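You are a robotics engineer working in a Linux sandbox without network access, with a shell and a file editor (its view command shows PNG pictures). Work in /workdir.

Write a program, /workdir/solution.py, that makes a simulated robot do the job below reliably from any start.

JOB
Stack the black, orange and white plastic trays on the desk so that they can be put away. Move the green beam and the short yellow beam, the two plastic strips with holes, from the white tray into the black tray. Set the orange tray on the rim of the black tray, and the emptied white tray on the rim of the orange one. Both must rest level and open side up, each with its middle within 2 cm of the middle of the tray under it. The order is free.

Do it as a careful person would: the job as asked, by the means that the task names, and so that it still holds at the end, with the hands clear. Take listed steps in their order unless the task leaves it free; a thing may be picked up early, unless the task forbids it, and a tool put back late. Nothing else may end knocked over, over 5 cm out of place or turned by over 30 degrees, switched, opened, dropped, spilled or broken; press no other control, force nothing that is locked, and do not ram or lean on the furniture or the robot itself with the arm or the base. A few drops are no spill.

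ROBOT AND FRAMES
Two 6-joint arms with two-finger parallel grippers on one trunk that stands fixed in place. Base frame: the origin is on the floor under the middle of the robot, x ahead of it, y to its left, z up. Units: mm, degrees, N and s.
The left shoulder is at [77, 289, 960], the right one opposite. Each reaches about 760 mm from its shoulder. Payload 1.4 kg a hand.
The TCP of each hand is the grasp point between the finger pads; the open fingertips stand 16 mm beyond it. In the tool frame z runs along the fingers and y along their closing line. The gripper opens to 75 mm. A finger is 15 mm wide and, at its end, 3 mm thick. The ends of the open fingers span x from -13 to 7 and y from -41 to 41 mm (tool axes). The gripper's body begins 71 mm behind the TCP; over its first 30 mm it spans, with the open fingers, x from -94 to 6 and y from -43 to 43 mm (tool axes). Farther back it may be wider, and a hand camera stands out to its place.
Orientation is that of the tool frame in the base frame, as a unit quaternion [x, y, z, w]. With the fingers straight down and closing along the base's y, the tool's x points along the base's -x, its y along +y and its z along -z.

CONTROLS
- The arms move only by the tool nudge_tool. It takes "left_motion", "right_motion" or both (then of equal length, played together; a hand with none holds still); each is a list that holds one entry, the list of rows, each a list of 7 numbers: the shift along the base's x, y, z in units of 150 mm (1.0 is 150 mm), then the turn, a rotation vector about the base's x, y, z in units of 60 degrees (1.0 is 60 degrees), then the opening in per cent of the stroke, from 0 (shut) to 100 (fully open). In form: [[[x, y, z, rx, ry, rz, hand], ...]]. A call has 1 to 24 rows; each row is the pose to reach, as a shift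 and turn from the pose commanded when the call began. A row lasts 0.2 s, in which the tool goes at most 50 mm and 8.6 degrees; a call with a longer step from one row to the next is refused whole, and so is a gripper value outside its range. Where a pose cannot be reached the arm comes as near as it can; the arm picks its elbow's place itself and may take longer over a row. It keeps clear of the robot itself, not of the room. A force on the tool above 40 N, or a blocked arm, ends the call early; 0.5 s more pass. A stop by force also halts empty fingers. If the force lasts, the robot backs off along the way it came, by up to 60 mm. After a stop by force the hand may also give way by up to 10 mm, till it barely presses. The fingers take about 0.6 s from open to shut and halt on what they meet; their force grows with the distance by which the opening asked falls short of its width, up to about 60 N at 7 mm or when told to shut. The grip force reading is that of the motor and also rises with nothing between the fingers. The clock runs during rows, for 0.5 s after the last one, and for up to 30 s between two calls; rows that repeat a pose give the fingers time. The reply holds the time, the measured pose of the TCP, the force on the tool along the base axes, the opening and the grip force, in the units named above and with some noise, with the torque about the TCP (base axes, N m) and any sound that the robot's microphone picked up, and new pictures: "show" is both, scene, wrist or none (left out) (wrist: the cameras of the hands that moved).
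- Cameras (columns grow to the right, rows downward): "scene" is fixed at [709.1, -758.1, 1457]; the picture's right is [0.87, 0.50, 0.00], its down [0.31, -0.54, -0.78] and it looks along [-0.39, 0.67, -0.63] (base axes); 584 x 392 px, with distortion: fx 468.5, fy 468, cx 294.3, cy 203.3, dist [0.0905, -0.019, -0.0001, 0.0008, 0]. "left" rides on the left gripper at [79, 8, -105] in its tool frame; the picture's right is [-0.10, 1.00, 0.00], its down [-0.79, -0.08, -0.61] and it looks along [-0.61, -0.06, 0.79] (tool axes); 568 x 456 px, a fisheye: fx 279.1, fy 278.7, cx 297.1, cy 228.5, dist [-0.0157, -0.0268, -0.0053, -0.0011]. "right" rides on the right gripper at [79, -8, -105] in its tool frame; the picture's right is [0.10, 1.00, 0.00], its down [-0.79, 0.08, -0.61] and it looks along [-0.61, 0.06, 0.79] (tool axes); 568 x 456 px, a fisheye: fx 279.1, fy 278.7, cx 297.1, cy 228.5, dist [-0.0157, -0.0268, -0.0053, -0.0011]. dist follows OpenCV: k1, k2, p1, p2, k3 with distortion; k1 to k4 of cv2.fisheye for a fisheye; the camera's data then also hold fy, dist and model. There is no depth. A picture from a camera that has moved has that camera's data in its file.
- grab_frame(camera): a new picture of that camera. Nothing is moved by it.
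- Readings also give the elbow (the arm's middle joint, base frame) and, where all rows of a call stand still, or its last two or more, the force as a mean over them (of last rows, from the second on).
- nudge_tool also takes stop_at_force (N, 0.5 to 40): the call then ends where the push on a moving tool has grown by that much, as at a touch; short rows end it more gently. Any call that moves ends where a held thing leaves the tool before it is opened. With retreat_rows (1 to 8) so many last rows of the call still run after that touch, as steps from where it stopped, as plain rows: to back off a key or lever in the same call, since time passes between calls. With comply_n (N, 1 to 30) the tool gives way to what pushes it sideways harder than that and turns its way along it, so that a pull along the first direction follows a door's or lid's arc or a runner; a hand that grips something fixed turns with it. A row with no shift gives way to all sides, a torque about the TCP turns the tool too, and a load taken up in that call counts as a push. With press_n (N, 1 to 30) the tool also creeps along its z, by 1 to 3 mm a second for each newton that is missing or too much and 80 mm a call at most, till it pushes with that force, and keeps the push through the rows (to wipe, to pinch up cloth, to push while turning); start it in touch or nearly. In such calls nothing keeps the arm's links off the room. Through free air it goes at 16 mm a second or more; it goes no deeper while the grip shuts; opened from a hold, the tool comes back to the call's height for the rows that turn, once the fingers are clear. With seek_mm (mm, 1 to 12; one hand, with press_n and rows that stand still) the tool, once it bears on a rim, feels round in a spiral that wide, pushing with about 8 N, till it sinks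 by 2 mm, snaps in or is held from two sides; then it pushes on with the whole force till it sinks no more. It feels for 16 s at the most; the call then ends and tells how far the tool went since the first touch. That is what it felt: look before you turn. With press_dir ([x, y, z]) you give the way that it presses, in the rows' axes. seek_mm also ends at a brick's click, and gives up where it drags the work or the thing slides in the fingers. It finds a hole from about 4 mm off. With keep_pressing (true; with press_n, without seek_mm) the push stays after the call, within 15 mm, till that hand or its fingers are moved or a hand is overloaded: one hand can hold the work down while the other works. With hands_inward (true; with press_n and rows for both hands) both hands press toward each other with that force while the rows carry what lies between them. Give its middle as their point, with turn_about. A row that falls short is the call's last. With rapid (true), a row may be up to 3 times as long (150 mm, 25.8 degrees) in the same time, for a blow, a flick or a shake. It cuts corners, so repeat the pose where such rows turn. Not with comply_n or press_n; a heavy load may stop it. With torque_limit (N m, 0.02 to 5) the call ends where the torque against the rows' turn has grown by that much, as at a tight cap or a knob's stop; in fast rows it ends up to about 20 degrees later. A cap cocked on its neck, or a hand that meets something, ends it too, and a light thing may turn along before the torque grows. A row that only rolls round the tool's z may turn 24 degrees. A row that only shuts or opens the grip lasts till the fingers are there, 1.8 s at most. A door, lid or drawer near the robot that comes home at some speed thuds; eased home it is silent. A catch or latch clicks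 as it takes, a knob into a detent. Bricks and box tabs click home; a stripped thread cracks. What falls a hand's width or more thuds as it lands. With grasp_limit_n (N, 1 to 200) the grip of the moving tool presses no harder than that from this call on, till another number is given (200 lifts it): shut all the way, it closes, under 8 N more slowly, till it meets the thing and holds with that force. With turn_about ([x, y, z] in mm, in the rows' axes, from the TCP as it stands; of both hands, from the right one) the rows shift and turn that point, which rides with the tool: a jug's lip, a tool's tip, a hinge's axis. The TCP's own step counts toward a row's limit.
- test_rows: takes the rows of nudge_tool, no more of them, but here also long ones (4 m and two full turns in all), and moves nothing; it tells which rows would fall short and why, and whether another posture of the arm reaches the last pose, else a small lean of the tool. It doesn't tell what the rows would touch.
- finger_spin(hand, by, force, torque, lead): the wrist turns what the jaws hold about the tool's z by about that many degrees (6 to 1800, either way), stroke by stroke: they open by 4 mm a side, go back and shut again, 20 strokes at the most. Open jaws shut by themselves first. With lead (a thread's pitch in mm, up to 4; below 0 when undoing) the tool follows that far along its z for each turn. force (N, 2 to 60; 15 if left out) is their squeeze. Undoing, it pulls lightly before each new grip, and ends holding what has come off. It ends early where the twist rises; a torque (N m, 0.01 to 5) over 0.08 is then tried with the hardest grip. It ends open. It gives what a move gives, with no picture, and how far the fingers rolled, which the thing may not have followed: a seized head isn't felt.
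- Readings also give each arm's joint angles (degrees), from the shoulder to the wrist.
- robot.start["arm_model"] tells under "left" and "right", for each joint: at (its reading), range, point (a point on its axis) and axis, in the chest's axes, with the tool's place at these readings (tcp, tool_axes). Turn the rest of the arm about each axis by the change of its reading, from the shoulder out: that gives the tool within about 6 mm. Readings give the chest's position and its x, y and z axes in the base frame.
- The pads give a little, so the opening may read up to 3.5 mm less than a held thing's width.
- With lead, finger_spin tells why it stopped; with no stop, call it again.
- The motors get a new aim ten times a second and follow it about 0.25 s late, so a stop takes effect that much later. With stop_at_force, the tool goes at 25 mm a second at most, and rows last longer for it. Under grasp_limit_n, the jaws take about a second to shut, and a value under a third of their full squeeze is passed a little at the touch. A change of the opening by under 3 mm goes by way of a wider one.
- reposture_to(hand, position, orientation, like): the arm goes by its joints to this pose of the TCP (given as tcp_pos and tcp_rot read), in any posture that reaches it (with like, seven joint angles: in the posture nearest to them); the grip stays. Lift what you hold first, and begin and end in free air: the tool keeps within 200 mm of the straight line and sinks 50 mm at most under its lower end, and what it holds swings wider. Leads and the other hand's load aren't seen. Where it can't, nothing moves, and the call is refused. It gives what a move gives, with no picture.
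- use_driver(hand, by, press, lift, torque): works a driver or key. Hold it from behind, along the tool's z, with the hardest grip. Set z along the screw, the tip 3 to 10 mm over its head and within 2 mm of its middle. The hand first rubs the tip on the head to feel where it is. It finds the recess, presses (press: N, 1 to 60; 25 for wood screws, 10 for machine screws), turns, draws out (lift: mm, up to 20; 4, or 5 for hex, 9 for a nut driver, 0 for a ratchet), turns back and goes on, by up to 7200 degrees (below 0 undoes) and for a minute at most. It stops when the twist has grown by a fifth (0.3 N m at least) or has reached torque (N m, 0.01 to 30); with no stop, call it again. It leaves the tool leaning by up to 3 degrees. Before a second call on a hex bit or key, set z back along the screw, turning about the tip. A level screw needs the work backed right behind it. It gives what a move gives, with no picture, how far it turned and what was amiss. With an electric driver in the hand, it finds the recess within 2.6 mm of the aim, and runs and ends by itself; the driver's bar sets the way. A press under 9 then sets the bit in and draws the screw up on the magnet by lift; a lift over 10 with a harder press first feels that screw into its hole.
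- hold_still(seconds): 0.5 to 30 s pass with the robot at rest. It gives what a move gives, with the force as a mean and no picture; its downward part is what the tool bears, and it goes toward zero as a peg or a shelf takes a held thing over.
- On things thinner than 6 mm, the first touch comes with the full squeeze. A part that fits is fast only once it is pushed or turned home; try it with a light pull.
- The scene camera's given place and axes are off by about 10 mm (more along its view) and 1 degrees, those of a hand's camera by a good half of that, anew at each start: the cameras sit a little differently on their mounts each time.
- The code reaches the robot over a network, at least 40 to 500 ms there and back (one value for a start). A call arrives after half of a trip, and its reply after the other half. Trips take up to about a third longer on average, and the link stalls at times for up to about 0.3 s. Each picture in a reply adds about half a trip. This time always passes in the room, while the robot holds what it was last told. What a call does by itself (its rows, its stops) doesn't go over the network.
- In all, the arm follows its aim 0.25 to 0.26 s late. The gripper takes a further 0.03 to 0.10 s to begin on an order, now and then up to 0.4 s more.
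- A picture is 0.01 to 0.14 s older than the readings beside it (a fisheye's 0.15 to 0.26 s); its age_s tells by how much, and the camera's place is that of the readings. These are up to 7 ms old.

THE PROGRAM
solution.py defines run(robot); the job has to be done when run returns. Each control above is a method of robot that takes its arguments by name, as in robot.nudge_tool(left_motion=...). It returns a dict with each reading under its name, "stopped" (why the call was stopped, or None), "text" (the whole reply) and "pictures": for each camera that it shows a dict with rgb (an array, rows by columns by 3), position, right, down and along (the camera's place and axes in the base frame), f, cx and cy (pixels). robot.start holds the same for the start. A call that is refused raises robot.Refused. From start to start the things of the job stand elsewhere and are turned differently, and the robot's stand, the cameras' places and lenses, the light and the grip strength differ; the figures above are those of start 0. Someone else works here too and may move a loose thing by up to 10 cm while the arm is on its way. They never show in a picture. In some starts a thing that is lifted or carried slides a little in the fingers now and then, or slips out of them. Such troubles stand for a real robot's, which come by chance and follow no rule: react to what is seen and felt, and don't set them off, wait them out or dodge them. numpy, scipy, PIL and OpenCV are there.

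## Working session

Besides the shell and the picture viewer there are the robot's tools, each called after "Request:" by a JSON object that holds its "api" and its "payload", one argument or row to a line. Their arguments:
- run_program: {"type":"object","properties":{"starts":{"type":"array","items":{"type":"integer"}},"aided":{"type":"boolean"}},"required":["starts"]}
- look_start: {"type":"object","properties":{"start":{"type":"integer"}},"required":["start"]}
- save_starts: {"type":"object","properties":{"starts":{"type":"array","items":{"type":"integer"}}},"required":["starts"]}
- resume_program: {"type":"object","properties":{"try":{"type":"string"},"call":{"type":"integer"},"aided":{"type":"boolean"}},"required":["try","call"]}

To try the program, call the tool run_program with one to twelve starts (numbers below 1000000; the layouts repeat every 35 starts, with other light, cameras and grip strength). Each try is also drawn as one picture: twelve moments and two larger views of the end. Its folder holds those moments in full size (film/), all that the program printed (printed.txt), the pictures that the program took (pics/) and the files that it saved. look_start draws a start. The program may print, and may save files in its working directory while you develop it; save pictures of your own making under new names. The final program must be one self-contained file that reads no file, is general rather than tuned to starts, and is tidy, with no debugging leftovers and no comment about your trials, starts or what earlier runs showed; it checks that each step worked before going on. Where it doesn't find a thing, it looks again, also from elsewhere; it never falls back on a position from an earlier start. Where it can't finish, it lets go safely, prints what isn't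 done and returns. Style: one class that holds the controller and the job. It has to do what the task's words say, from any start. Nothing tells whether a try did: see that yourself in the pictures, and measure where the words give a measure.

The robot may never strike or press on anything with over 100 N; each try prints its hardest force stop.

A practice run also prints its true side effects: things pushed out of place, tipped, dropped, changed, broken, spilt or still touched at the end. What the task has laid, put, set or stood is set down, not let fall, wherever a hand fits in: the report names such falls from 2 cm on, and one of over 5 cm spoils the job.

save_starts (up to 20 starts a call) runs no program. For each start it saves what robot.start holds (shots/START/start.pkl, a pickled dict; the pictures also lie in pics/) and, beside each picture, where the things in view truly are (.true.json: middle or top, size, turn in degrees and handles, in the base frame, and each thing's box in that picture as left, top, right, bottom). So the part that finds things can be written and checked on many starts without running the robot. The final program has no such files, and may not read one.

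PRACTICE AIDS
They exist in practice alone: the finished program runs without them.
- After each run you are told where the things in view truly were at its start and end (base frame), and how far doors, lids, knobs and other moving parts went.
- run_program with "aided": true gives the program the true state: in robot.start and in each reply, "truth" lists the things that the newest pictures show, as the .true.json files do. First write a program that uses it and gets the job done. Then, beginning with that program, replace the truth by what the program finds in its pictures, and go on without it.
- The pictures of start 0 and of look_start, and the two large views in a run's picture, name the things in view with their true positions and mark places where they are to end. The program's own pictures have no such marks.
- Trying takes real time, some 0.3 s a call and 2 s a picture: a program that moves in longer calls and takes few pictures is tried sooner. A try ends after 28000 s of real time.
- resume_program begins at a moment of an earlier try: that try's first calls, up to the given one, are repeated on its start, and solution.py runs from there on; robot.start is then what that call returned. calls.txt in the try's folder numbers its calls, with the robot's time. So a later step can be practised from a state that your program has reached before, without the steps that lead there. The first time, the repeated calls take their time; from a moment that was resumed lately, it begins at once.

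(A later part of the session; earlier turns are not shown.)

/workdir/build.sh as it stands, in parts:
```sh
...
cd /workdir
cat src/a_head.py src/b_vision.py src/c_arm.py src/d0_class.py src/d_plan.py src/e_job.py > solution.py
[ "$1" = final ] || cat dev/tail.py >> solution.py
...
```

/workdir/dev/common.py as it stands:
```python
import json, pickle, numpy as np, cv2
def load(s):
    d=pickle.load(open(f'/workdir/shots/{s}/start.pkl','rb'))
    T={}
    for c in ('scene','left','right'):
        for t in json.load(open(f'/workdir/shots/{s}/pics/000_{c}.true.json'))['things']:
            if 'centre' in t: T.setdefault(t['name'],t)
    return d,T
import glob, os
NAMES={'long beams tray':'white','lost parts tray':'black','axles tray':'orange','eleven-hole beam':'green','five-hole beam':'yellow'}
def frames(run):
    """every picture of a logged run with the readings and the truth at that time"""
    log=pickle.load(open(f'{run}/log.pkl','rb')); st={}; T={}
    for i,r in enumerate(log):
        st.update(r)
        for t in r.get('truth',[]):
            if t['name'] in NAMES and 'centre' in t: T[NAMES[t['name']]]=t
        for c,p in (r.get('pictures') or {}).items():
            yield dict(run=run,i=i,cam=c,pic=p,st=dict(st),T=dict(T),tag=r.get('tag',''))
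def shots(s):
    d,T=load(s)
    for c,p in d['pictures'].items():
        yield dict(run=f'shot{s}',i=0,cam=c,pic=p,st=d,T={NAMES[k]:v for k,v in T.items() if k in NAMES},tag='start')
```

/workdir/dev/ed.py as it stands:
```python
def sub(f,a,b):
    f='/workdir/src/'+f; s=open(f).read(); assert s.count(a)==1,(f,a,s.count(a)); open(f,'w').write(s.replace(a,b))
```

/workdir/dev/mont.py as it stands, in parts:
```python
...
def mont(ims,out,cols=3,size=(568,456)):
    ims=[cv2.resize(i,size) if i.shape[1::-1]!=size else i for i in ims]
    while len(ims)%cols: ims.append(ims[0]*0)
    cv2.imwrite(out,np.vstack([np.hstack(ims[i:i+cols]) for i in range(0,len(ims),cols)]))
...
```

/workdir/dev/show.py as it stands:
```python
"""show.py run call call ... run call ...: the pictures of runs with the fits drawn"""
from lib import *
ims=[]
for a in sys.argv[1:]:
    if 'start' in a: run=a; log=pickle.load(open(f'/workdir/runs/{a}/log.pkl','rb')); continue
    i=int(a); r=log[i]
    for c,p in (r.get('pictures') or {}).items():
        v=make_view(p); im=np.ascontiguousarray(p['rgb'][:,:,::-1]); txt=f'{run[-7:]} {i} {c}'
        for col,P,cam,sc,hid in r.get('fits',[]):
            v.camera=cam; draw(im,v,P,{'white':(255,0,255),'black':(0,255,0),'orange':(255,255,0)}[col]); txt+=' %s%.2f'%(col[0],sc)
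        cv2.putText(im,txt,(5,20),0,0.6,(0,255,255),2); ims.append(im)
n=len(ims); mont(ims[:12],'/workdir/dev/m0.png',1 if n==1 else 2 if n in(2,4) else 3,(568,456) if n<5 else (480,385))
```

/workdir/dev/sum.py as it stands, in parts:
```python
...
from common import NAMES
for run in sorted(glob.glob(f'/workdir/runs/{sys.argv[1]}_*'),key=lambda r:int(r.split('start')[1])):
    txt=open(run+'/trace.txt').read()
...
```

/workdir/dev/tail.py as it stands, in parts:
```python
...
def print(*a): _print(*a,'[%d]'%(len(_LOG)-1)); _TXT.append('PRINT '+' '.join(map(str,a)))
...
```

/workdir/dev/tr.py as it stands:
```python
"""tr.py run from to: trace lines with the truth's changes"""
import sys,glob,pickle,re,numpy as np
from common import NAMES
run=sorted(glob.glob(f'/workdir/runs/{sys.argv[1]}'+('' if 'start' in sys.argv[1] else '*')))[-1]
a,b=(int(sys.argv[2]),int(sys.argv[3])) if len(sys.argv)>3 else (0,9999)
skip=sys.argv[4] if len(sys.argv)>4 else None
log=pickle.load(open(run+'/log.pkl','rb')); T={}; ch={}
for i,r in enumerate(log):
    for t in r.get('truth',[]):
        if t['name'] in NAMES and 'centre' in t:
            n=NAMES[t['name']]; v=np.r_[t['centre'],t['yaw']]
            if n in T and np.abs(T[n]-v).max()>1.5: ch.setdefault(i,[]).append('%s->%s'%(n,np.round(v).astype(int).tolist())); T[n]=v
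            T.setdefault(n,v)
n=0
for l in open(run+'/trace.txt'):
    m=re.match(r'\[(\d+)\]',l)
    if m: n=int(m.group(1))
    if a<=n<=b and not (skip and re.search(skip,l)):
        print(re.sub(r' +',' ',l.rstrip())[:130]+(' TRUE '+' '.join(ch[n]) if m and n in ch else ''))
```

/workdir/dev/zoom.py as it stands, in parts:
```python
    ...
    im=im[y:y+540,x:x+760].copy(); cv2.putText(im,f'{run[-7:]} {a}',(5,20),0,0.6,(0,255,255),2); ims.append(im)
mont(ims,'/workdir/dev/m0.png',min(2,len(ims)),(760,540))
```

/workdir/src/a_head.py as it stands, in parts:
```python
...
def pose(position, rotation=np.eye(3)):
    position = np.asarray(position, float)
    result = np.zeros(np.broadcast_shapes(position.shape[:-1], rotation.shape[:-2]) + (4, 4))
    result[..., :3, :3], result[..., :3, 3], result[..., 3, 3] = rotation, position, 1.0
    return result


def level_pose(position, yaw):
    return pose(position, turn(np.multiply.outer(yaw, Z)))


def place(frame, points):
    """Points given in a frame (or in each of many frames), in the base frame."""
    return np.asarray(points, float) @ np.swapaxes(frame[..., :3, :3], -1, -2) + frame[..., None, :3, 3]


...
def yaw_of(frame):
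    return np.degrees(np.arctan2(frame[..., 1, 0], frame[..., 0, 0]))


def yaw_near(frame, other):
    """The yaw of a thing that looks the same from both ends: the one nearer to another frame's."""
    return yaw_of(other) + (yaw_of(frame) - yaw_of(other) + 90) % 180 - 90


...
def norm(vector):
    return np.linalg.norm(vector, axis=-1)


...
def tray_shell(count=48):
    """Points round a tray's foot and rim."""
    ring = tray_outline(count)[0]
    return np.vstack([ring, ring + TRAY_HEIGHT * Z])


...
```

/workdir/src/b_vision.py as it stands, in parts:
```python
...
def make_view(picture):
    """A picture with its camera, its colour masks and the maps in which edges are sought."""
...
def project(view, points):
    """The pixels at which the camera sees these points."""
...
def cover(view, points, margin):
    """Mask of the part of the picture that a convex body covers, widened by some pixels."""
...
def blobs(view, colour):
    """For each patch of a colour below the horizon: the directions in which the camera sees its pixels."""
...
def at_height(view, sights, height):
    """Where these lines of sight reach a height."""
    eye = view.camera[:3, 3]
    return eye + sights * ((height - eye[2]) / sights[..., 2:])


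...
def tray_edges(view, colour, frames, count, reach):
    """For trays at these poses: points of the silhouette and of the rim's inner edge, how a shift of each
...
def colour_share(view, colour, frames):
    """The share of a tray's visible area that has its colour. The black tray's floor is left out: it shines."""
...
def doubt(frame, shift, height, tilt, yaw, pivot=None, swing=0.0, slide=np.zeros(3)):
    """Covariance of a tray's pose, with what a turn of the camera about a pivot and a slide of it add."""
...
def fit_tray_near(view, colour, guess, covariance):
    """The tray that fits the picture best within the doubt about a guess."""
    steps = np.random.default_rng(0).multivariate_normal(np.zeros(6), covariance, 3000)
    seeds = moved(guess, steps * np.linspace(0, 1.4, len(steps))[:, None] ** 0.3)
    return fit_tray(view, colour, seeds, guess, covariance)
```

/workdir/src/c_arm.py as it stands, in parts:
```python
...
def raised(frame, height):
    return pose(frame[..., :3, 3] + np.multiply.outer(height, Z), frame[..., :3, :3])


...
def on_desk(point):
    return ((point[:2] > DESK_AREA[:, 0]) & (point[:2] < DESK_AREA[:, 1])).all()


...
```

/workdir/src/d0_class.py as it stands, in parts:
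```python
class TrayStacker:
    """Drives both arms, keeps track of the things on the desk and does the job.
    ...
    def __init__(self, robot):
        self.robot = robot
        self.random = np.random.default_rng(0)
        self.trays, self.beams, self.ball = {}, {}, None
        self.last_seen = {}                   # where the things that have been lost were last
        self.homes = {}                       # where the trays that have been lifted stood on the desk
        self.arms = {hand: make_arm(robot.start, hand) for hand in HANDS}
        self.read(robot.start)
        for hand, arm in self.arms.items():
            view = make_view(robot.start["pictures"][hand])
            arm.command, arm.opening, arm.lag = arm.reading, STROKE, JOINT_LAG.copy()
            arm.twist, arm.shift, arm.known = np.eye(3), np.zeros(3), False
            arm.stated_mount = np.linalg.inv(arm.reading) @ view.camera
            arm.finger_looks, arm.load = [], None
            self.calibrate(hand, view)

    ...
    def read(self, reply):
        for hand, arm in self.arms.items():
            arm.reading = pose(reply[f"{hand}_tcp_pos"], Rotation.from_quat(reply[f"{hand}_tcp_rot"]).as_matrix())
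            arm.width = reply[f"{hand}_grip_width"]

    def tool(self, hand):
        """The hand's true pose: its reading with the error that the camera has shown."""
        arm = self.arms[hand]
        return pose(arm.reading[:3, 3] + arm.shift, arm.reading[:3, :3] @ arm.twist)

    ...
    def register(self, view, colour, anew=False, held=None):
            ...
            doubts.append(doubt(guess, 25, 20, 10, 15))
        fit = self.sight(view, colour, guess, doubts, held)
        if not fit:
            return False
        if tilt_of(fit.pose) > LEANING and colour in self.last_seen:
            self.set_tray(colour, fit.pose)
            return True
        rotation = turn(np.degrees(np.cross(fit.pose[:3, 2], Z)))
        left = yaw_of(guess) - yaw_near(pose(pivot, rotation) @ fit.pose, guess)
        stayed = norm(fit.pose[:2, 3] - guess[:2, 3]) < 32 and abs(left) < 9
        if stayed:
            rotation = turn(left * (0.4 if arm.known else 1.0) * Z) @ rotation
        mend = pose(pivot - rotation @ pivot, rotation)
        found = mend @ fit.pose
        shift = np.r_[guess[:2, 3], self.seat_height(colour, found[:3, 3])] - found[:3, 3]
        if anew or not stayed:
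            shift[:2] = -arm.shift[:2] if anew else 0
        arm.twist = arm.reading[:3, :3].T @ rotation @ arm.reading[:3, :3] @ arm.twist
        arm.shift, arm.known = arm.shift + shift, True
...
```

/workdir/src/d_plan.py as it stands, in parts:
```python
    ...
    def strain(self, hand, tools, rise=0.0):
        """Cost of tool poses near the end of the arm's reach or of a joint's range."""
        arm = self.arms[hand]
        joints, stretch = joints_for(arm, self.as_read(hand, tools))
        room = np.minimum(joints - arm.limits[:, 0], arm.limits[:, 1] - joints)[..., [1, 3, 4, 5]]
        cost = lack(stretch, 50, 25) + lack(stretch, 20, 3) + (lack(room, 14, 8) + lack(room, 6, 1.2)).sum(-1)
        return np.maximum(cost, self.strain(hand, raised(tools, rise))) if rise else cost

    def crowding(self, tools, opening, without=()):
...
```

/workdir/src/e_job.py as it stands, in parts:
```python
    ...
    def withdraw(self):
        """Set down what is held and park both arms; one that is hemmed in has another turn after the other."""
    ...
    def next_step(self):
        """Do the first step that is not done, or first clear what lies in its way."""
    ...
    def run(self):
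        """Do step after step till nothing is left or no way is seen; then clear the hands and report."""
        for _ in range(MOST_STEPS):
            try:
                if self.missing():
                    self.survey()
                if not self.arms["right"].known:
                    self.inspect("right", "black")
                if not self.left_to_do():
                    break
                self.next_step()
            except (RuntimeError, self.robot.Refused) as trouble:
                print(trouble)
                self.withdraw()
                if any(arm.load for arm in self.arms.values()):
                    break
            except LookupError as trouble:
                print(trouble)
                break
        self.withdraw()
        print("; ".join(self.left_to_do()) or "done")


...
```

View /workdir/runs/023_start38/film.png

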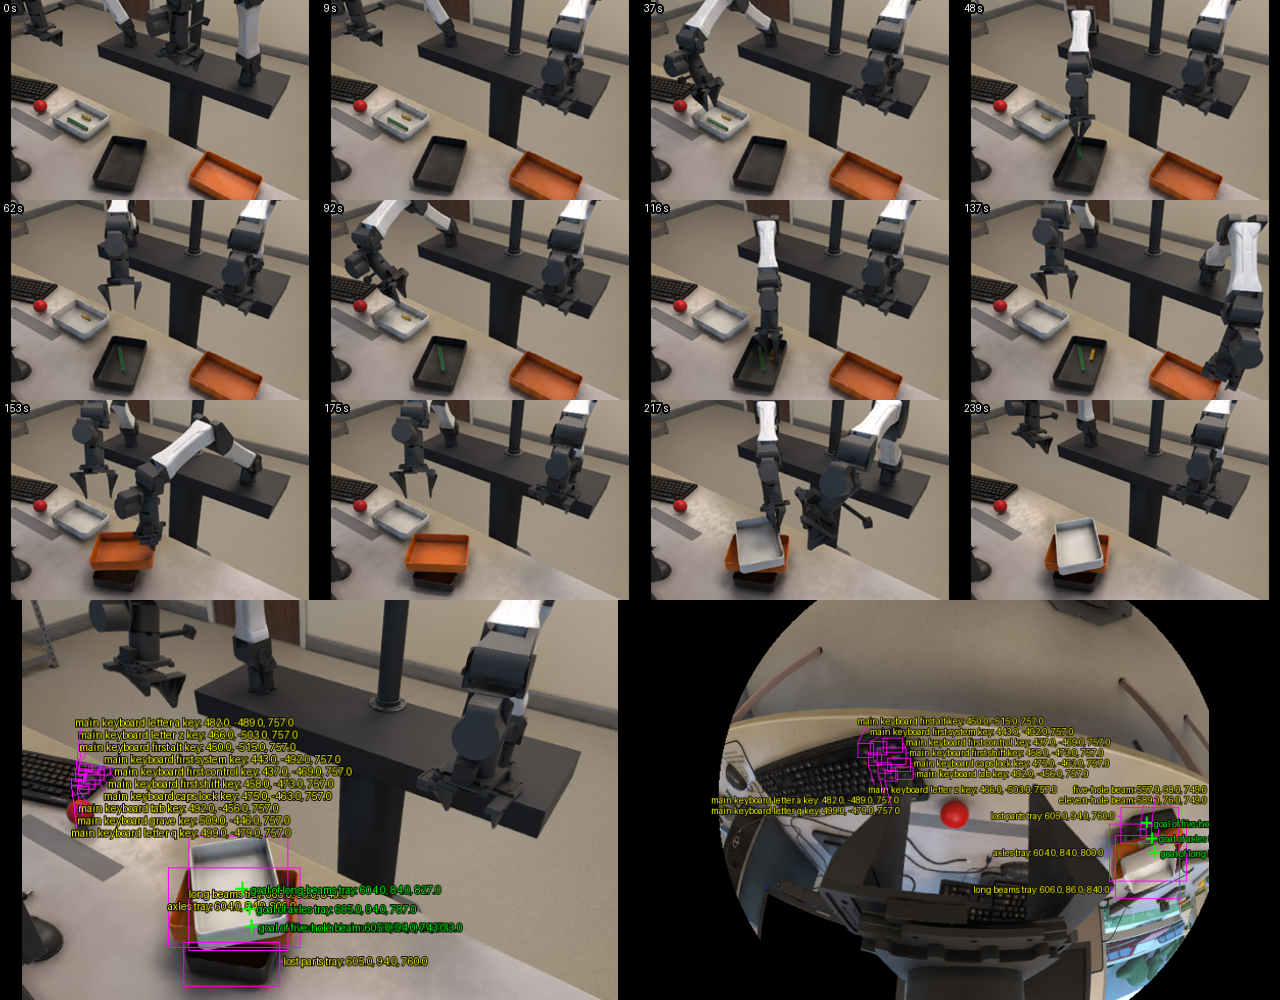

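```bash
cd /workdir/dev && cat > beams.py <<'EOF'
"""beams.py 023: for each try, the hand's picture taken just before the orange tray is first measured"""
from lib import *
import glob,json
ims=[]
for run in sorted(glob.glob(f'/workdir/runs/{sys.argv[1]}_*')):
    best=None
    for f in sorted(glob.glob(run+'/pics/*_[lr]*.png')):
        p=json.load(open(f[:-3]+'json')); im=cv2.imread(f); p['rgb']=im[:,:,::-1]
        v=make_view(p); c=[]
        for col in ('green','yellow'):
            B=[s for s in blobs(v,col) if len(s)>60]
            c.append([at_height(v,s.mean(0),749) for s in B])
        for g in c[0]:
            for y in c[1]:
                if norm(g-y)<130 and on_desk(g) and g[1]>-150 and norm(g-v.camera[:3,3])<300 and (v.colours['orange']&(v.hidden==0)).sum()<9000: best=(f,im,project(v,(g+y)/2))
    f,im,c=best; x,y=np.clip(np.int32(c)-[150,120],0,[268,216]); im=im[y:y+240,x:x+300].copy()
    cv2.putText(im,run.split('start')[-1]+' '+f.split('/')[-1][:-4],(5,20),0,0.6,(0,255,255),2); ims.append(im)
mont(ims,'/workdir/dev/m0.png',4,(300,240))
EOF
python3 beams.py 023
cat > marg.py <<'EOF'
"""marg.py GLOB: margins in the traces"""
import re,glob,sys,numpy as np
R={};M=[]
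for f in sorted(glob.glob('/workdir/runs/'+sys.argv[1]+'_*/trace.txt')):
    txt=open(f).read(); n=f.split('/')[-2]
    for blk in re.split(r'\n(?=\[\d+\])',txt):
        call=blk.split(']')[0][1:]
        F=re.findall(r'fit (\w+) ([\d.]+) ([\d.]+)',blk)
        for c,ok in re.findall(r'register (\w+) (\w+)',blk):
            b=max([(float(x[1]),float(x[2])) for x in F if x[0]==c]+[(0,0)]); R.setdefault(('reg',c),[]).append((b[0],b[1],n,call))
            if ok=='False': M.append((n,call,'register false',c,b))
        if 'register' not in blk and 'scene' not in blk and F:
            for c in dict.fromkeys(x[0] for x in F):
                b=max((float(x[1]),float(x[2])) for x in F if x[0]==c); R.setdefault(('upper' if c==F[0][0] else 'under',c),[]).append((b[0],b[1],n,call))
        for c in re.findall(r'beam (\w+) False',blk):
            if 'scene' not in blk: M.append((n,call,'beam false',c))
    M+=[(n,l) for l in re.findall(r'PRINT (.*)',txt) if l!='done']+[(n,l) for l in re.findall(r'STOP.*',txt)]
for k,a in R.items(): a=sorted(a); print(k,len(a),'median %.2f'%a[len(a)//2][0],a[:2])
for m in M: print(m)
EOF
python3 marg.py '02[23]'
```

```text
('reg', 'black') 100 median 0.71 [(0.55, 0.78, '023_start67', '17'), (0.57, 0.8, '022_start10', '15')]
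('reg', 'white') 73 median 0.69 [(0.43, 0.79, '023_start47', '74'), (0.49, 0.87, '023_start48', '72')]
('reg', 'orange') 42 median 0.65 [(0.52, 0.46, '022_start10', '45'), (0.55, 0.84, '023_start47', '49')]
('upper', 'orange') 43 median 0.63 [(0.58, 0.83, '023_start35', '48'), (0.59, 0.78, '023_start47', '58')]
('under', 'black') 43 median 0.57 [(0.46, 0.32, '023_start38', '60'), (0.47, 0.33, '023_start38', '55')]
('upper', 'white') 44 median 0.67 [(0.52, 0.82, '022_start5', '87'), (0.53, 0.81, '022_start5', '83')]
('under', 'orange') 44 median 0.54 [(0.49, 0.31, '023_start35', '70'), (0.49, 0.32, '023_start35', '72')]
('022_start10', 'a thing has been moved')Traceback (most recent call last):
  File "/workdir/dev/beams.py", line 16, in <module>
    f,im,c=best; x,y=np.clip(np.int32(c)-[150,120],0,[268,216]); im=im[y:y+240,x:x+300].copy()
    ^^^^^^
TypeError: cannot unpack non-iterable NoneType object
```

View /workdir/dev/m0.png

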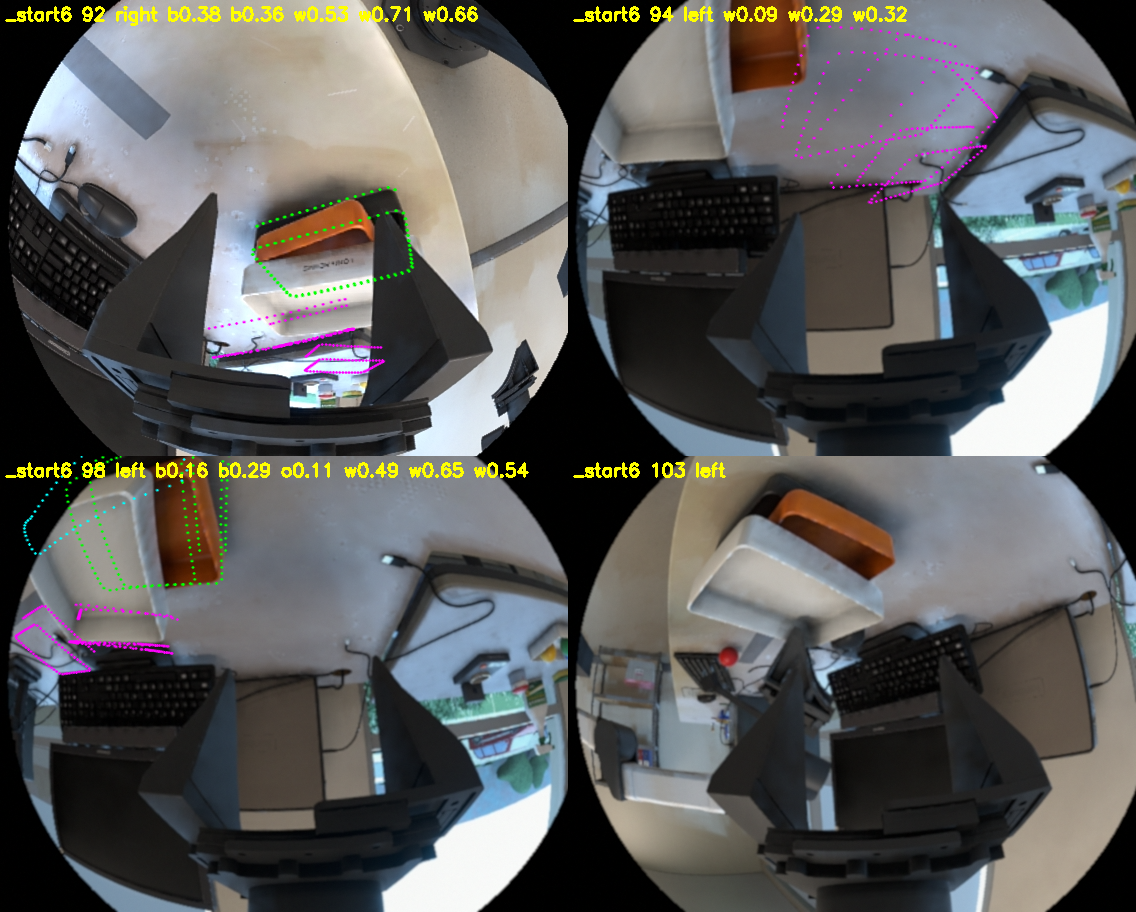

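```bash
cd /workdir/dev && cat ../runs/023_start38/pics/049_right.json | head -c 600; echo; cat > beams.py <<'EOF'
"""beams.py 023: for each try, the last hand picture that shows both beams well"""
from lib import *
import glob,json
ims=[]
for run in sorted(glob.glob(f'/workdir/runs/{sys.argv[1]}_*')):
    best=None
    for f in sorted(glob.glob(run+'/pics/*_[lr]*.png')):
        p=json.load(open(f[:-3]+'json')); im=cv2.imread(f); p['rgb']=im[:,:,::-1]
        p.setdefault('f',p.get('fx')); v=make_view(p)
        c=[[at_height(v,s.mean(0),749) for s in blobs(v,col) if len(s)>n] for col,n in (('green',350),('yellow',130))]
        for g in c[0]:
            for y in c[1]:
                if norm(g-y)<130 and on_desk(g) and norm(g-v.camera[:3,3])<400: best=(f,im,project(v,(g+y)/2))
    if best is None: print('none',run); continue
    f,im,c=best; x,y=np.clip(np.int32(c)-[150,120],0,[268,216]); im=im[y:y+240,x:x+300].copy()
    cv2.putText(im,run.split('start')[-1]+' '+f.split('/')[-1][:-4],(5,20),0,0.6,(0,255,255),2); ims.append(im)
mont(ims,'/workdir/dev/m0.png',4,(300,240))
EOF
python3 beams.py 023
```

```text
{"position": [402.7, -17.0, 972.7], "right": [-0.4804, 0.8771, -0.0014], "down": [0.204, 0.1133, 0.9724], "along": [0.853, 0.4668, -0.2333], "f": 279.1, "cx": 297.1, "cy": 228.5, "fy": 278.7, "dist": [-0.0157, -0.0268, -0.0053, -0.0011], "model": "fisheye", "age_s": 0.239}
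```

View /workdir/dev/m0.png

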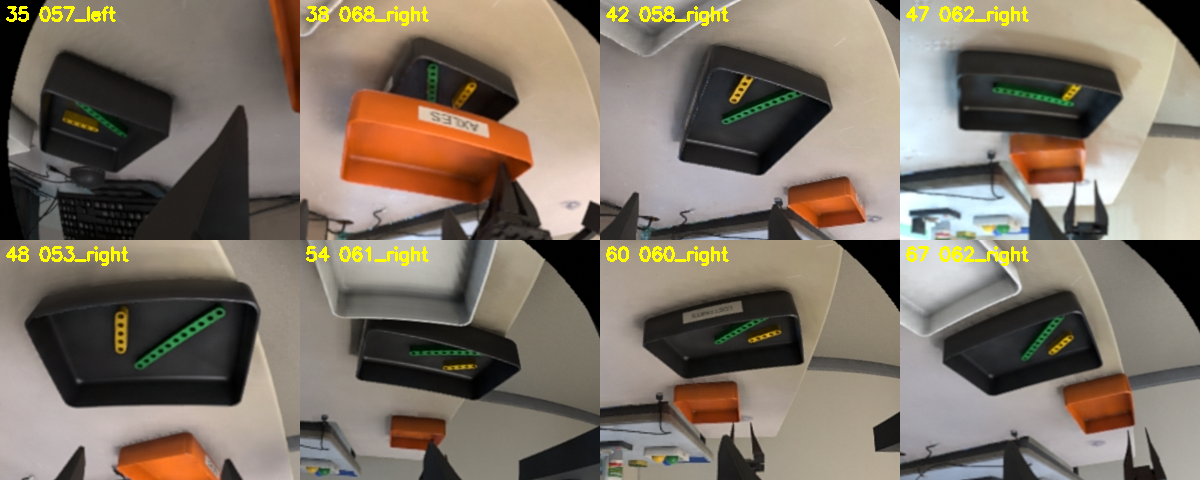

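```bash
cd /workdir/dev && python3 tr.py 023_start47 68 78 "miss|ball" | cut -c1-150; python3 tr.py 023_start48 70 76 "miss|ball" | cut -c1-150
```

```text
[68] look right
 fit orange 0.63 1.00 [547.1 166.8 781.4 75. ] tilt 0.1
 set orange [547.1 166.8 780. 75. ] {'alone': True}
 fit black 0.57 0.46 [544.6 167.6 739.7 159.7] tilt 0.3
 fit black 0.57 0.46 [544.6 168. 739.5 159.9] tilt 0.4
 plan left white orange [15.7 63.8 31. ] [180. 37. 0.] 7.02
 plan right white orange [93.8 19. 31. ] [-90. 43.2 -0. ] 4.56
 viewpoint [ 433.7 -182.4 883.1] 0.06
[69] t=192.5 right rows=11 p=[425.7, -181.2, 891.9] F=[4.8, 2.2, -0.1] w=74.9
[70] look right
 fit white 0.68 0.94 [ 486.9 -178.3 732.7 89.4] tilt 0.8
 set white [ 481.7 -176.3 740. 89.8] {'alone': False}
 register white True [ 481.7 -176.3 740. 89.8] twist [-1.2 1.1 -1. ] shift [ 0. 0. -1.]
 plan right white orange [93.8 20.2 31. ] [-90. 44.5 -0. ] 4.78
[71] t=197.9 right rows=15 p=[462.9, -80.3, 855.7] F=[-1.6, -2.5, 1.2] w=35.9
 viewpoint [545.5 321.7 977.4] 1.52
[72] t=203.5 left rows=14 p=[549.0, 322.2, 995.0] F=[-5.5, -1.5, -3.3] w=75.0
[73] look left
 fit orange 0.68 1.00 [515.4 157.5 774.8 70.7] tilt 4.1
 set orange [528.9 163.1 780. 70.6] {'alone': True}
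 register orange True [528.9 163.1 780. 70.6] twist [3.3 0.6 5.5] shift [-3. 0.1 -6.6]
 fit black 0.39 0.30 [535.7 166.4 740.1 160.2] tilt 0.1
 fit black 0.50 0.31 [528.6 161.6 739.7 155.2] tilt 0.3
 set black [528.6 161.6 740. 155.2] {'alone': True}
[74] look right
 fit white 0.43 0.79 [ 484.5 -165.2 740.5 90.1] tilt 2.2
 fit white 0.42 0.79 [ 484.6 -165.3 740.4 90.1] tilt 2.1
 set white [ 481.7 -176.3 740. 89.9] {'alone': False}
 register white True [ 481.7 -176.3 740. 89.9] twist [ 0.1 2.4 -2.2] shift [-0. -7.7 -3.7]
[75] t=209.6 right rows=12 p=[462.1, -72.9, 774.9] F=[0.0, -0.5, 2.4] w=35.9
[76] t=210.8 right rows=2 p=[461.9, -73.1, 774.7] F=[0.4, 1.1, 2.4] w=2.4
[77] t=213.4 right rows=10 p=[457.8, -74.1, 877.3] F=[0.3, -0.7, -3.5] w=2.4
[78] t=217.8 right rows=19 p=[430.2, 176.5, 877.4] F=[-5.0, -6.0, -1.3] w=2.3
[70] look right
 fit white 0.57 0.97 [ 530.6 -223.8 739.6 89.8] tilt 1.5
 fit white 0.57 0.97 [ 530.6 -223.8 739.5 89.9] tilt 1.4
 set white [ 525.4 -229.6 740. 89.9] {'alone': False}
 register white True [ 525.4 -229.6 740. 89.9] twist [-0.2 1. -2.9] shift [-3.3 -5.2 0.8]
[71] t=188.9 right rows=6 p=[518.3, -130.6, 790.5] F=[-1.3, -0.5, 2.4] w=36.0
[72] look right
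 fit white 0.49 0.86 [ 526.1 -229.5 740.1 89.8] tilt 0.2
 fit white 0.49 0.87 [ 526. -229.4 740.2 90. ] tilt 0.2
 set white [ 525.4 -229.6 740. 89.8] {'alone': False}
 register white True [ 525.4 -229.6 740. 89.8] twist [-0.4 0.9 -2.8] shift [-4.1 -5.4 0.9]
[73] t=192.8 right rows=5 p=[518.8, -129.1, 770.9] F=[0.7, 0.2, 1.7] w=36.0
[74] t=193.9 right rows=2 p=[517.8, -129.6, 769.7] F=[0.9, -0.1, 2.7] w=2.5
[75] t=196.5 right rows=10 p=[517.0, -128.6, 876.7] F=[0.1, 0.0, -3.2] w=2.5
[76] t=200.7 right rows=18 p=[411.5, 85.9, 874.5] F=[-5.1, -4.6, -1.8] w=2.5
```

```bash
cd /workdir/dev && python3 show.py 023_start47 74 70 023_start48 72 022_start5 87
```

```text
(no output)
```

View /workdir/dev/m0.png

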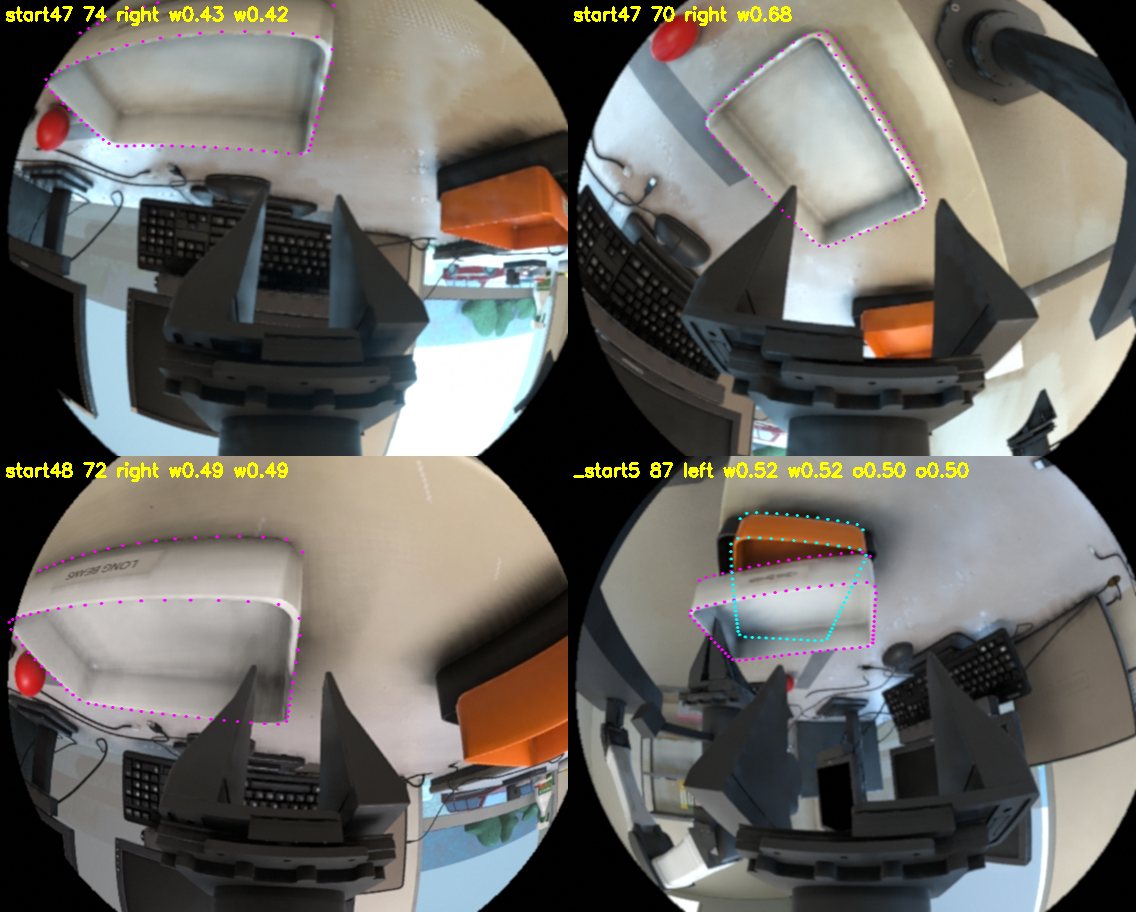

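```bash
cd /workdir/dev && sed -i 's/a\[:2\])/a[:int(sys.argv[2]) if len(sys.argv)>2 else 2])/' marg.py && python3 marg.py '0[012][0-39]' 14 | grep "^('reg', 'white\|^('upper', 'white" | sed "s/_start/s/g"
```

```text
('reg', 'white') 423 median 0.68 [(0.32, 1.0, '020s6', '94'), (0.37, 0.15, '020s1', '57'), (0.39, 0.41, '020s6', '56'), (0.42, 1.0, '019s1', '221'), (0.43, 0.79, '023s47', '74'), (0.43, 0.96, '019s1', '233'), (0.44, 1.0, '019s1', '228'), (0.47, 0.93, '019s1', '159'), (0.48, 0.73, '020s6', '115'), (0.48, 0.93, '019s1', '181'), (0.48, 0.94, '019s1', '126'), (0.48, 0.94, '019s1', '192'), (0.49, 0.46, '019s1', '317'), (0.49, 0.74, '019s1', '170')]
('upper', 'white') 187 median 0.66 [(0.45, 0.78, '019s1', '96'), (0.48, 0.6, '019s1', '102'), (0.48, 0.79, '021s1', '99'), (0.49, 0.61, '019s1', '104'), (0.49, 0.67, '019s1', '106'), (0.49, 0.75, '021s1', '95'), (0.49, 0.79, '019s1', '100'), (0.5, 0.78, '021s1', '97'), (0.51, 0.87, '019s2', '104'), (0.51, 0.94, '019s1', '98'), (0.52, 0.82, '022s5', '87'), (0.52, 0.87, '019s2', '108'), (0.53, 0.79, '010s14', '79'), (0.53, 0.81, '019s2', '112')]
```

```bash
cd /workdir/dev && python3 marg.py '0[012][1-3]' 16 | grep "^('reg', 'white" | sed "s/_start/s/g"; cat cal4.py | head -60
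```

```text
('reg', 'white') 179 median 0.70 [(0.43, 0.79, '023s47', '74'), (0.49, 0.87, '023s48', '72'), (0.5, 0.56, '022s5', '31'), (0.53, 0.96, '021s1', '70'), (0.55, 0.75, '023s60', '69'), (0.56, 0.7, '023s54', '74'), (0.56, 0.73, '011s12', '65'), (0.56, 0.8, '012s17', '71'), (0.56, 0.85, '022s10', '75'), (0.57, 0.88, '012s16', '68'), (0.57, 0.97, '023s48', '70'), (0.58, 0.59, '022s5', '29'), (0.59, 0.74, '023s47', '27'), (0.59, 0.83, '011s12', '63'), (0.61, 0.58, '023s60', '25'), (0.61, 0.66, '023s54', '29')]
"""held tray against the one under it: fitted minus true, along the view and sideways"""
from lib import *
import lib,re
def cases(pat):
    for run in sorted(glob.glob('/workdir/runs/'+pat+'*')):
        if not os.path.exists(run+'/log.pkl'): continue
        log=pickle.load(open(run+'/log.pkl','rb')); T={}; st={}; seen={}
        for i,r in enumerate(log):
            st.update(r)
            for t in r.get('truth',[]):
                if t['name'] in NAMES and 'centre' in t: T[NAMES[t['name']]]=t
            F=r.get('fits',[])
            if len(F)<2 or 'scene' in r['pictures']: continue
            h=list(r['pictures'])[0]
            if not 1<st[OTHER[h]+'_grip_width']<6 or (F[0][0],F[-1][0]) not in STACK or F[0][3]<0.45 or F[-1][3]<0.4: continue
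            seen[F[0][0]]=seen.get(F[0][0],0)+1
            if seen[F[0][0]]==2: yield run[-7:],i,r['pictures'][h],F[0],[f for f in F if f[0]==F[-1][0]][0],dict(T)
C=list(cases(sys.argv[1] if len(sys.argv)>1 else '0[01][089]'))
def test(mod,show=False):
    R={'orange':[],'white':[]}
    for run,i,p,a,b,T in C:
        v=make_view(p); mod(v); v.camera=a[2]; out=[]
        for f,d in ((a,(12,7,3,4)),(b,(3,1.5,0.7,2))):
            v.hidden=np.unpackbits(f[4]).reshape(v.hidden.shape); g=f[1]
            out.append(fit_tray_near(v,f[0],g,doubt(g,*d),300))
        e=out[0].pose[:3,3]-out[1].pose[:3,3]-(np.array(T[a[0]]['centre'])-T[b[0]]['centre'])
        d=unit(a[1][:3,3]-v.camera[:3,3]); flat=e-d*e[2]/d[2]
        R[a[0]].append((e@d,norm(e[:2]),norm(flat[:2]),out[0].score,out[1].score))
    for c,r in R.items():
        r=np.array(r); print(c,'along',np.round(r[:,0]).astype(int).tolist(),'mean %.1f sd %.1f'%(r[:,0].mean(),r[:,0].std()),'xy max %.1f'%r[:,1].max(),'with true z %.1f'%r[:,2].max(),'scores',np.round(100*r[:,3:].min(0)),np.round(100*r[:,3:].mean(0)))
if __name__=='__main__':
    print([c[0] for c in C if c[3][0]=='orange'])
    test(lambda v:None)
    def lin(s):
        def f(v):
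            r,g,b=np.moveaxis(v.rgb,-1,0); v.edges['orange']=(r-b)/(cv2.GaussianBlur(r+b,(0,0),s)+25)/0.06
        return f
    for s in (3,8): print('lin',s); test(lin(s))
```

```bash
cd /workdir/dev && cat > t19.py <<'EOF'
"""white: true against false scores for variants of the score"""
from lib import *
import lib,glob,pickle
rng=np.random.default_rng(1); C=[]
for run in sorted(glob.glob('/workdir/runs/0[12][0-3]_*')):
    if '020_' in run: continue
    log=pickle.load(open(run+'/log.pkl','rb')); got=[]
    for i,r in enumerate(log):
        F=[f for f in r.get('fits',[]) if f[0]=='white']
        if not F or 'scene' in r['pictures']: continue
        f=max(F,key=lambda f:f[3]); got.append((run[-10:],i,list(r['pictures'].values())[0],f))
    got.sort(key=lambda g:g[3][3]); C+=got[:2]+got[len(got)//2:len(got)//2+1]
base=tray_score
def variant(k,w):
    def score(view,colour,frames,count,reach):
        _,_,weight,seen,strength=tray_edges(view,colour,frames,count,reach)
        falloff=1-0.5*(np.arange(-reach,reach+1)/(reach+1))**2
        match=(strength*falloff).max(-1)
        far=weight[:,count:]<0.5
        match[:,:count]=np.maximum(match[:,:count],k*far*match[:,count:])
        weight=weight.copy(); weight[:,:count]*=np.where(far,1,w)
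        in_view,unseen=(weight*seen).sum(1),(weight*~seen).sum(1)
        s=((weight*seen*match).sum(1)+0.15*unseen)/(in_view+0.5*unseen)
        return s*np.clip(colour_share(view,colour,frames)/0.75,0,1),in_view/weight.sum(1)
    return score
V={'base':base,'k0.8':variant(0.8,1),'k1':variant(1,1),'k1 foot0.6':variant(1,0.6)}
R={k:([],[]) for k in V}
for run,i,p,f in C:
    v=make_view(p); v.camera=f[2]; v.hidden=np.unpackbits(f[4]).reshape(v.hidden.shape); g=f[1]
    for k,s in V.items(): R[k][0].append(s(v,'white',g[None],72,1)[0][0])
    v.hidden=v.hidden|cover(v,place(g,tray_shell()),4)
    for _ in range(30):
        a=rng.uniform(0,6.3); h=level_pose([*(g[:2,3]+190*np.array([np.cos(a),np.sin(a)])),740],rng.uniform(0,180))
        if on_desk(h[:3,3]) and h[0,3]<680 and base(v,'white',h[None],72,1)[1][0]>0.7: break
    else: continue
    for k,s in V.items():
        lib.tray_score=s
        r=fit_tray_near(v,'white',h,doubt(h,50,6,0.1,8,v.camera[:3,3]-[0,0,80],2.2)); R[k][1].append(r.score if r else 0)
for k,(t,f) in R.items(): print(k,len(t),len(f),'true',np.round(100*np.sort(t)[:6]),np.round(100*np.percentile(t,[25,50])),'false',np.round(100*np.percentile(f,[50,75,90,97,100])))
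EOF
time python3 t19.py
```

```text
base 96 91 true [27. 29. 30. 30. 32. 33.] [43. 57.] false [34. 39. 46. 49. 50.]
k0.8 96 91 true [28. 30. 31. 31. 32. 33.] [44. 58.] false [36. 40. 46. 52. 56.]
k1 96 91 true [28. 30. 31. 31. 32. 33.] [44. 59.] false [37. 42. 49. 53. 60.]
k1 foot0.6 96 91 true [28. 30. 32. 32. 32. 33.] [43. 58.] false [39. 44. 50. 55. 61.]
real	2m14.615s
user	1m40.006s
sys	0m38.199s
```

```bash
cd /workdir/dev && cat > e3.py <<'EOF'
from ed import sub
V,A,C,P,J,H='b_vision.py','c_arm.py','d0_class.py','d_plan.py','e_job.py','a_head.py'
sub(P,'''        """Cost of tool poses near the end of the arm's reach or of a joint's range."""
''','''        """Cost of tool poses near the end of the arm's reach or of a joint's range.

        Once a step has failed twice, so do poses cost at which it was given up: it is then tried in another way."""
''')
sub(P,'''        return np.maximum(cost, self.strain(hand, raised(tools, rise))) if rise else cost
''','''        for failed in arm.setbacks[1:][-4:]:
            cost = cost + 4 * np.exp(-np.square((tools - failed) / [0.5, 0.5, 0.5, 200]).sum((-1, -2)))
        return np.maximum(cost, self.strain(hand, raised(tools, rise))) if rise else cost
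''')
sub(C,"            arm.finger_looks, arm.load = [], None\n","            arm.finger_looks, arm.setbacks, arm.load = [], [], None\n")
sub(J,'''                self.next_step()
            except (RuntimeError, self.robot.Refused) as trouble:
                print(trouble)
                self.withdraw()
''','''                self.next_step()
                for arm in self.arms.values():
                    arm.setbacks.clear()
            except (RuntimeError, self.robot.Refused) as trouble:
                print(trouble)
                for hand, arm in self.arms.items():
                    arm.setbacks.append(self.tool(hand))
                self.withdraw()
''')
sub(C,'''        left = yaw_of(guess) - yaw_near(pose(pivot, rotation) @ fit.pose, guess)
        stayed = norm(fit.pose[:2, 3] - guess[:2, 3]) < 32 and abs(left) < 9
''','''        levelled = pose(pivot - rotation @ pivot, rotation) @ fit.pose
        left = yaw_of(guess) - yaw_near(levelled, guess)
        stayed = norm(levelled[:2, 3] - guess[:2, 3]) < 32 and abs(left) < 9
''')
EOF
python3 e3.py && cat > blind.py <<'EOF'
# ---- development only: hover looks fail at every orientation near the first one used for each thing
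_BAD={}
_cd=TrayStacker.come_down
def _c(s,h,c,g):
    R=s.tool(h)[:3,:3]
    if c in ('white','yellow','orange'):
        if np.linalg.norm(_BAD.setdefault((h,c),R)-R)<0.3: raise RuntimeError('FORCED blind '+c)
    _cd(s,h,c,g)
TrayStacker.come_down=_c
EOF
cd .. && ./build.sh with blind
```

```text
1501 solution.py
```

Request:
{"api": "run_program", "payload": {
  "starts": [12,13],
  "aided": true
}}

```text
start 12: the program ran to its end; ended at 672 s after 133 calls; force stops 0; side effects: none; picture: runs/024_start12/film.png
truly, at the start (base frame, mm): eleven-hole beam middle [500.0, -180.0, 749.0], turned -90.0 degrees; lost parts tray top [539.0, 158.0, 743.0], turned 158.0 degrees; five-hole beam middle [455.0, -180.0, 749.0], turned -90.0 degrees; axles tray middle [541.0, 379.0, 760.0], turned -90.0 degrees; lost parts tray middle [539.0, 158.0, 760.0], turned 158.0 degrees; long beams tray middle [480.0, -180.0, 760.0], turned -90.0 degrees; main keyboard first control key middle [387.0, -469.0, 757.0], slid to -0.0 (shut 0.0, open 4.0); main keyboard first system key middle [393.0, -492.0, 757.0], slid to -0.0 (shut 0.0, open 4.0); main keyboard first shift key middle [408.0, -473.0, 757.0], slid to -0.0 (shut 0.0, open 4.0); main keyboard caps lock key middle [425.0, -463.0, 757.0], slid to -0.0 (shut 0.0, open 4.0); main keyboard first alt key middle [400.0, -515.0, 757.0], slid to -0.0 (shut 0.0, open 4.0); main keyboard letter z key middle [416.0, -503.0, 757.0], slid to -0.0 (shut 0.0, open 4.0); main keyboard letter a key middle [432.0, -489.0, 757.0], slid to -0.0 (shut 0.0, open 4.0); main keyboard tab key middle [442.0, -456.0, 757.0], slid to -0.0 (shut 0.0, open 4.0); main keyboard letter x key middle [421.0, -521.0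, 757.0], slid to -0.0 (shut 0.0, open 4.0); main keyboard letter q key middle [449.0, -479.0, 757.0], slid to -0.0 (shut 0.0, open 4.0)
truly, at the end (base frame, mm): eleven-hole beam middle [491.0, 180.0, 749.0], turned -99.0 degrees; lost parts tray top [539.0, 158.0, 743.0], turned 158.0 degrees; five-hole beam middle [456.0, -180.0, 749.0], turned -90.0 degrees; axles tray middle [541.0, 379.0, 760.0], turned -90.0 degrees; lost parts tray middle [539.0, 158.0, 760.0], turned 158.0 degrees; long beams tray middle [481.0, -180.0, 760.0], turned -90.0 degrees; main keyboard first control key middle [387.0, -469.0, 757.0], slid to -0.0 (shut 0.0, open 4.0); main keyboard first shift key middle [408.0, -473.0, 757.0], slid to -0.0 (shut 0.0, open 4.0); main keyboard caps lock key middle [425.0, -463.0, 757.0], slid to -0.0 (shut 0.0, open 4.0); main keyboard tab key middle [442.0, -456.0, 757.0], slid to -0.0 (shut 0.0, open 4.0); main keyboard first system key middle [393.0, -492.0, 757.0], slid to -0.0 (shut 0.0, open 4.0); main keyboard grave key middle [459.0, -446.0, 757.0], slid to -0.0 (shut 0.0, open 4.0); main keyboard letter a key middle [432.0, -489.0, 757.0], slid to -0.0 (shut 0.0, open 4.0); main keyboard letter q key middle [449.0, -479.0, 757.0], slid to -0.0 (shut 0.0, open 4.0); main keyboard letter z key middle [416.0, -503.0, 757.0], slid to -0.0 (shut 0.0, open 4.0); main keyboard digit one key middle [464.0, -464.0, 757.0], slid to -0.0 (shut 0.0, open 4.0)
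truly, parts that move: main keyboard first control key slides from 0 (shut) to 4 (open) mm: -0 at the start, -0 to -0 on the way, -0 at the end; main keyboard first system key slides from 0 (shut) to 4 (open) mm: -0 at the start, -0 to -0 on the way, -0 at the end; main keyboard first shift key slides from 0 (shut) to 4 (open) mm: -0 at the start, -0 to -0 on the way, -0 at the end; main keyboard caps lock key slides from 0 (shut) to 4 (open) mm: -0 at the start, -0 to -0 on the way, -0 at the end; main keyboard first alt key slides from 0 (shut) to 4 (open) mm: -0 at the start, -0 to -0 on the way, -0 at the end; main keyboard letter z key slides from 0 (shut) to 4 (open) mm: -0 at the start, -0 to -0 on the way, -0 at the end; main keyboard letter a key slides from 0 (shut) to 4 (open) mm: -0 at the start, -0 to -0 on the way, -0 at the end; main keyboard tab key slides from 0 (shut) to 4 (open) mm: -0 at the start, -0 to -0 on the way, -0 at the end
FORCED blind yellow [22]
FORCED blind yellow [26]
FORCED blind yellow [31]
FORCED blind yellow [36]
FORCED blind yellow [41]
FORCED blind yellow [46]
FORCED blind yellow [52]
FORCED blind yellow [57]
FORCED blind yellow [62]
FORCED blind yellow [67]
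FORCED blind yellow [72]
FORCED blind yellow [77]
FORCED blind yellow [82]
FORCED blind yellow [87]
FORCED blind yellow [92]
FORCED blind yellow [97]
FORCED blind yellow [102]
FORCED blind yellow [107]
FORCED blind yellow [112]
FORCED blind yellow [117]
FORCED blind yellow [122]
FORCED blind yellow [127]
FORCED blind yellow [132]
the yellow beam is not in the black tray; the orange tray is not on the black one; the white tray is not on the orange one [133]

start 13: the program ran to its end; ended at 385 s after 136 calls; force stops 0; side effects: none; picture: runs/024_start13/film.png
truly, at the start (base frame, mm): eleven-hole beam middle [550.0, -230.0, 749.0], turned -90.0 degrees; lost parts tray top [501.0, 69.0, 743.0], turned 156.0 degrees; five-hole beam middle [505.0, -230.0, 749.0], turned -90.0 degrees; axles tray middle [594.0, 334.0, 760.0], turned -90.0 degrees; lost parts tray middle [501.0, 69.0, 760.0], turned 156.0 degrees; long beams tray middle [530.0, -230.0, 760.0], turned -90.0 degrees; main keyboard first control key middle [437.0, -519.0, 757.0], slid to -0.0 (shut 0.0, open 4.0); main keyboard first system key middle [443.0, -542.0, 757.0], slid to -0.0 (shut 0.0, open 4.0); main keyboard first shift key middle [458.0, -523.0, 757.0], slid to -0.0 (shut 0.0, open 4.0); main keyboard first alt key middle [450.0, -565.0, 757.0], slid to -0.0 (shut 0.0, open 4.0); main keyboard caps lock key middle [475.0, -513.0, 757.0], slid to -0.0 (shut 0.0, open 4.0); main keyboard letter z key middle [466.0, -553.0, 757.0], slid to -0.0 (shut 0.0, open 4.0); main keyboard letter a key middle [482.0, -539.0, 757.0], slid to -0.0 (shut 0.0, open 4.0); main keyboard tab key middle [492.0, -506.0, 757.0], slid to -0.0 (shut 0.0, open 4.0); main keyboard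 letter x key middle [471.0, -571.0, 757.0], slid to -0.0 (shut 0.0, open 4.0); main keyboard letter s key middle [487.0, -557.0, 757.0], slid to -0.0 (shut 0.0, open 4.0)
truly, at the end (base frame, mm): eleven-hole beam middle [466.0, 82.0, 749.0], turned -155.0 degrees; axles tray middle [501.0, 68.0, 800.0], turned -114.0 degrees; lost parts tray middle [501.0, 69.0, 760.0], turned 156.0 degrees; long beams tray middle [499.0, 66.0, 840.0], turned -74.0 degrees; main keyboard first control key middle [437.0, -519.0, 757.0], slid to -0.0 (shut 0.0, open 4.0); main keyboard first shift key middle [458.0, -523.0, 757.0], slid to -0.0 (shut 0.0, open 4.0); main keyboard caps lock key middle [475.0, -513.0, 757.0], slid to -0.0 (shut 0.0, open 4.0); main keyboard first system key middle [443.0, -542.0, 757.0], slid to -0.0 (shut 0.0, open 4.0); main keyboard tab key middle [492.0, -506.0, 757.0], slid to -0.0 (shut 0.0, open 4.0); main keyboard grave key middle [509.0, -496.0, 757.0], slid to -0.0 (shut 0.0, open 4.0); main keyboard letter a key middle [482.0, -539.0, 757.0], slid to -0.0 (shut 0.0, open 4.0); red ball middle [570.0, -418.0, 766.0], turned -90.0 degrees; main keyboard letter z key middle [466.0, -553.0, 757.0], slid to -0.0 (shut 0.0, open 4.0); main keyboard first alt key middle [450.0, -565.0, 757.0], slid to -0.0 (shut 0.0, open 4.0); main keyboard letter q key middle [499.0, -529.0, 757.0], slid to -0.0 (shut 0.0, open 4.0); main keyboard digit one key middle [514.0, -514.0, 757.0], slid to -0.0 (shut 0.0, open 4.0)
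truly, parts that move: main keyboard first control key slides from 0 (shut) to 4 (open) mm: -0 at the start, -0 to -0 on the way, -0 at the end; main keyboard first system key slides from 0 (shut) to 4 (open) mm: -0 at the start, -0 to -0 on the way, -0 at the end; main keyboard first shift key slides from 0 (shut) to 4 (open) mm: -0 at the start, -0 to -0 on the way, -0 at the end; main keyboard first alt key slides from 0 (shut) to 4 (open) mm: -0 at the start, -0 to -0 on the way, -0 at the end; main keyboard caps lock key slides from 0 (shut) to 4 (open) mm: -0 at the start, -0 to -0 on the way, -0 at the end; main keyboard letter z key slides from 0 (shut) to 4 (open) mm: -0 at the start, -0 to -0 on the way, -0 at the end; main keyboard letter a key slides from 0 (shut) to 4 (open) mm: -0 at the start, -0 to -0 on the way, -0 at the end; main keyboard tab key slides from 0 (shut) to 4 (open) mm: -0 at the start, -0 to -0 on the way, -0 at the end
FORCED blind yellow [28]
FORCED blind yellow [33]
FORCED blind orange [62]
FORCED blind orange [71]
FORCED blind white [101]
FORCED blind white [109]
done [136]
```

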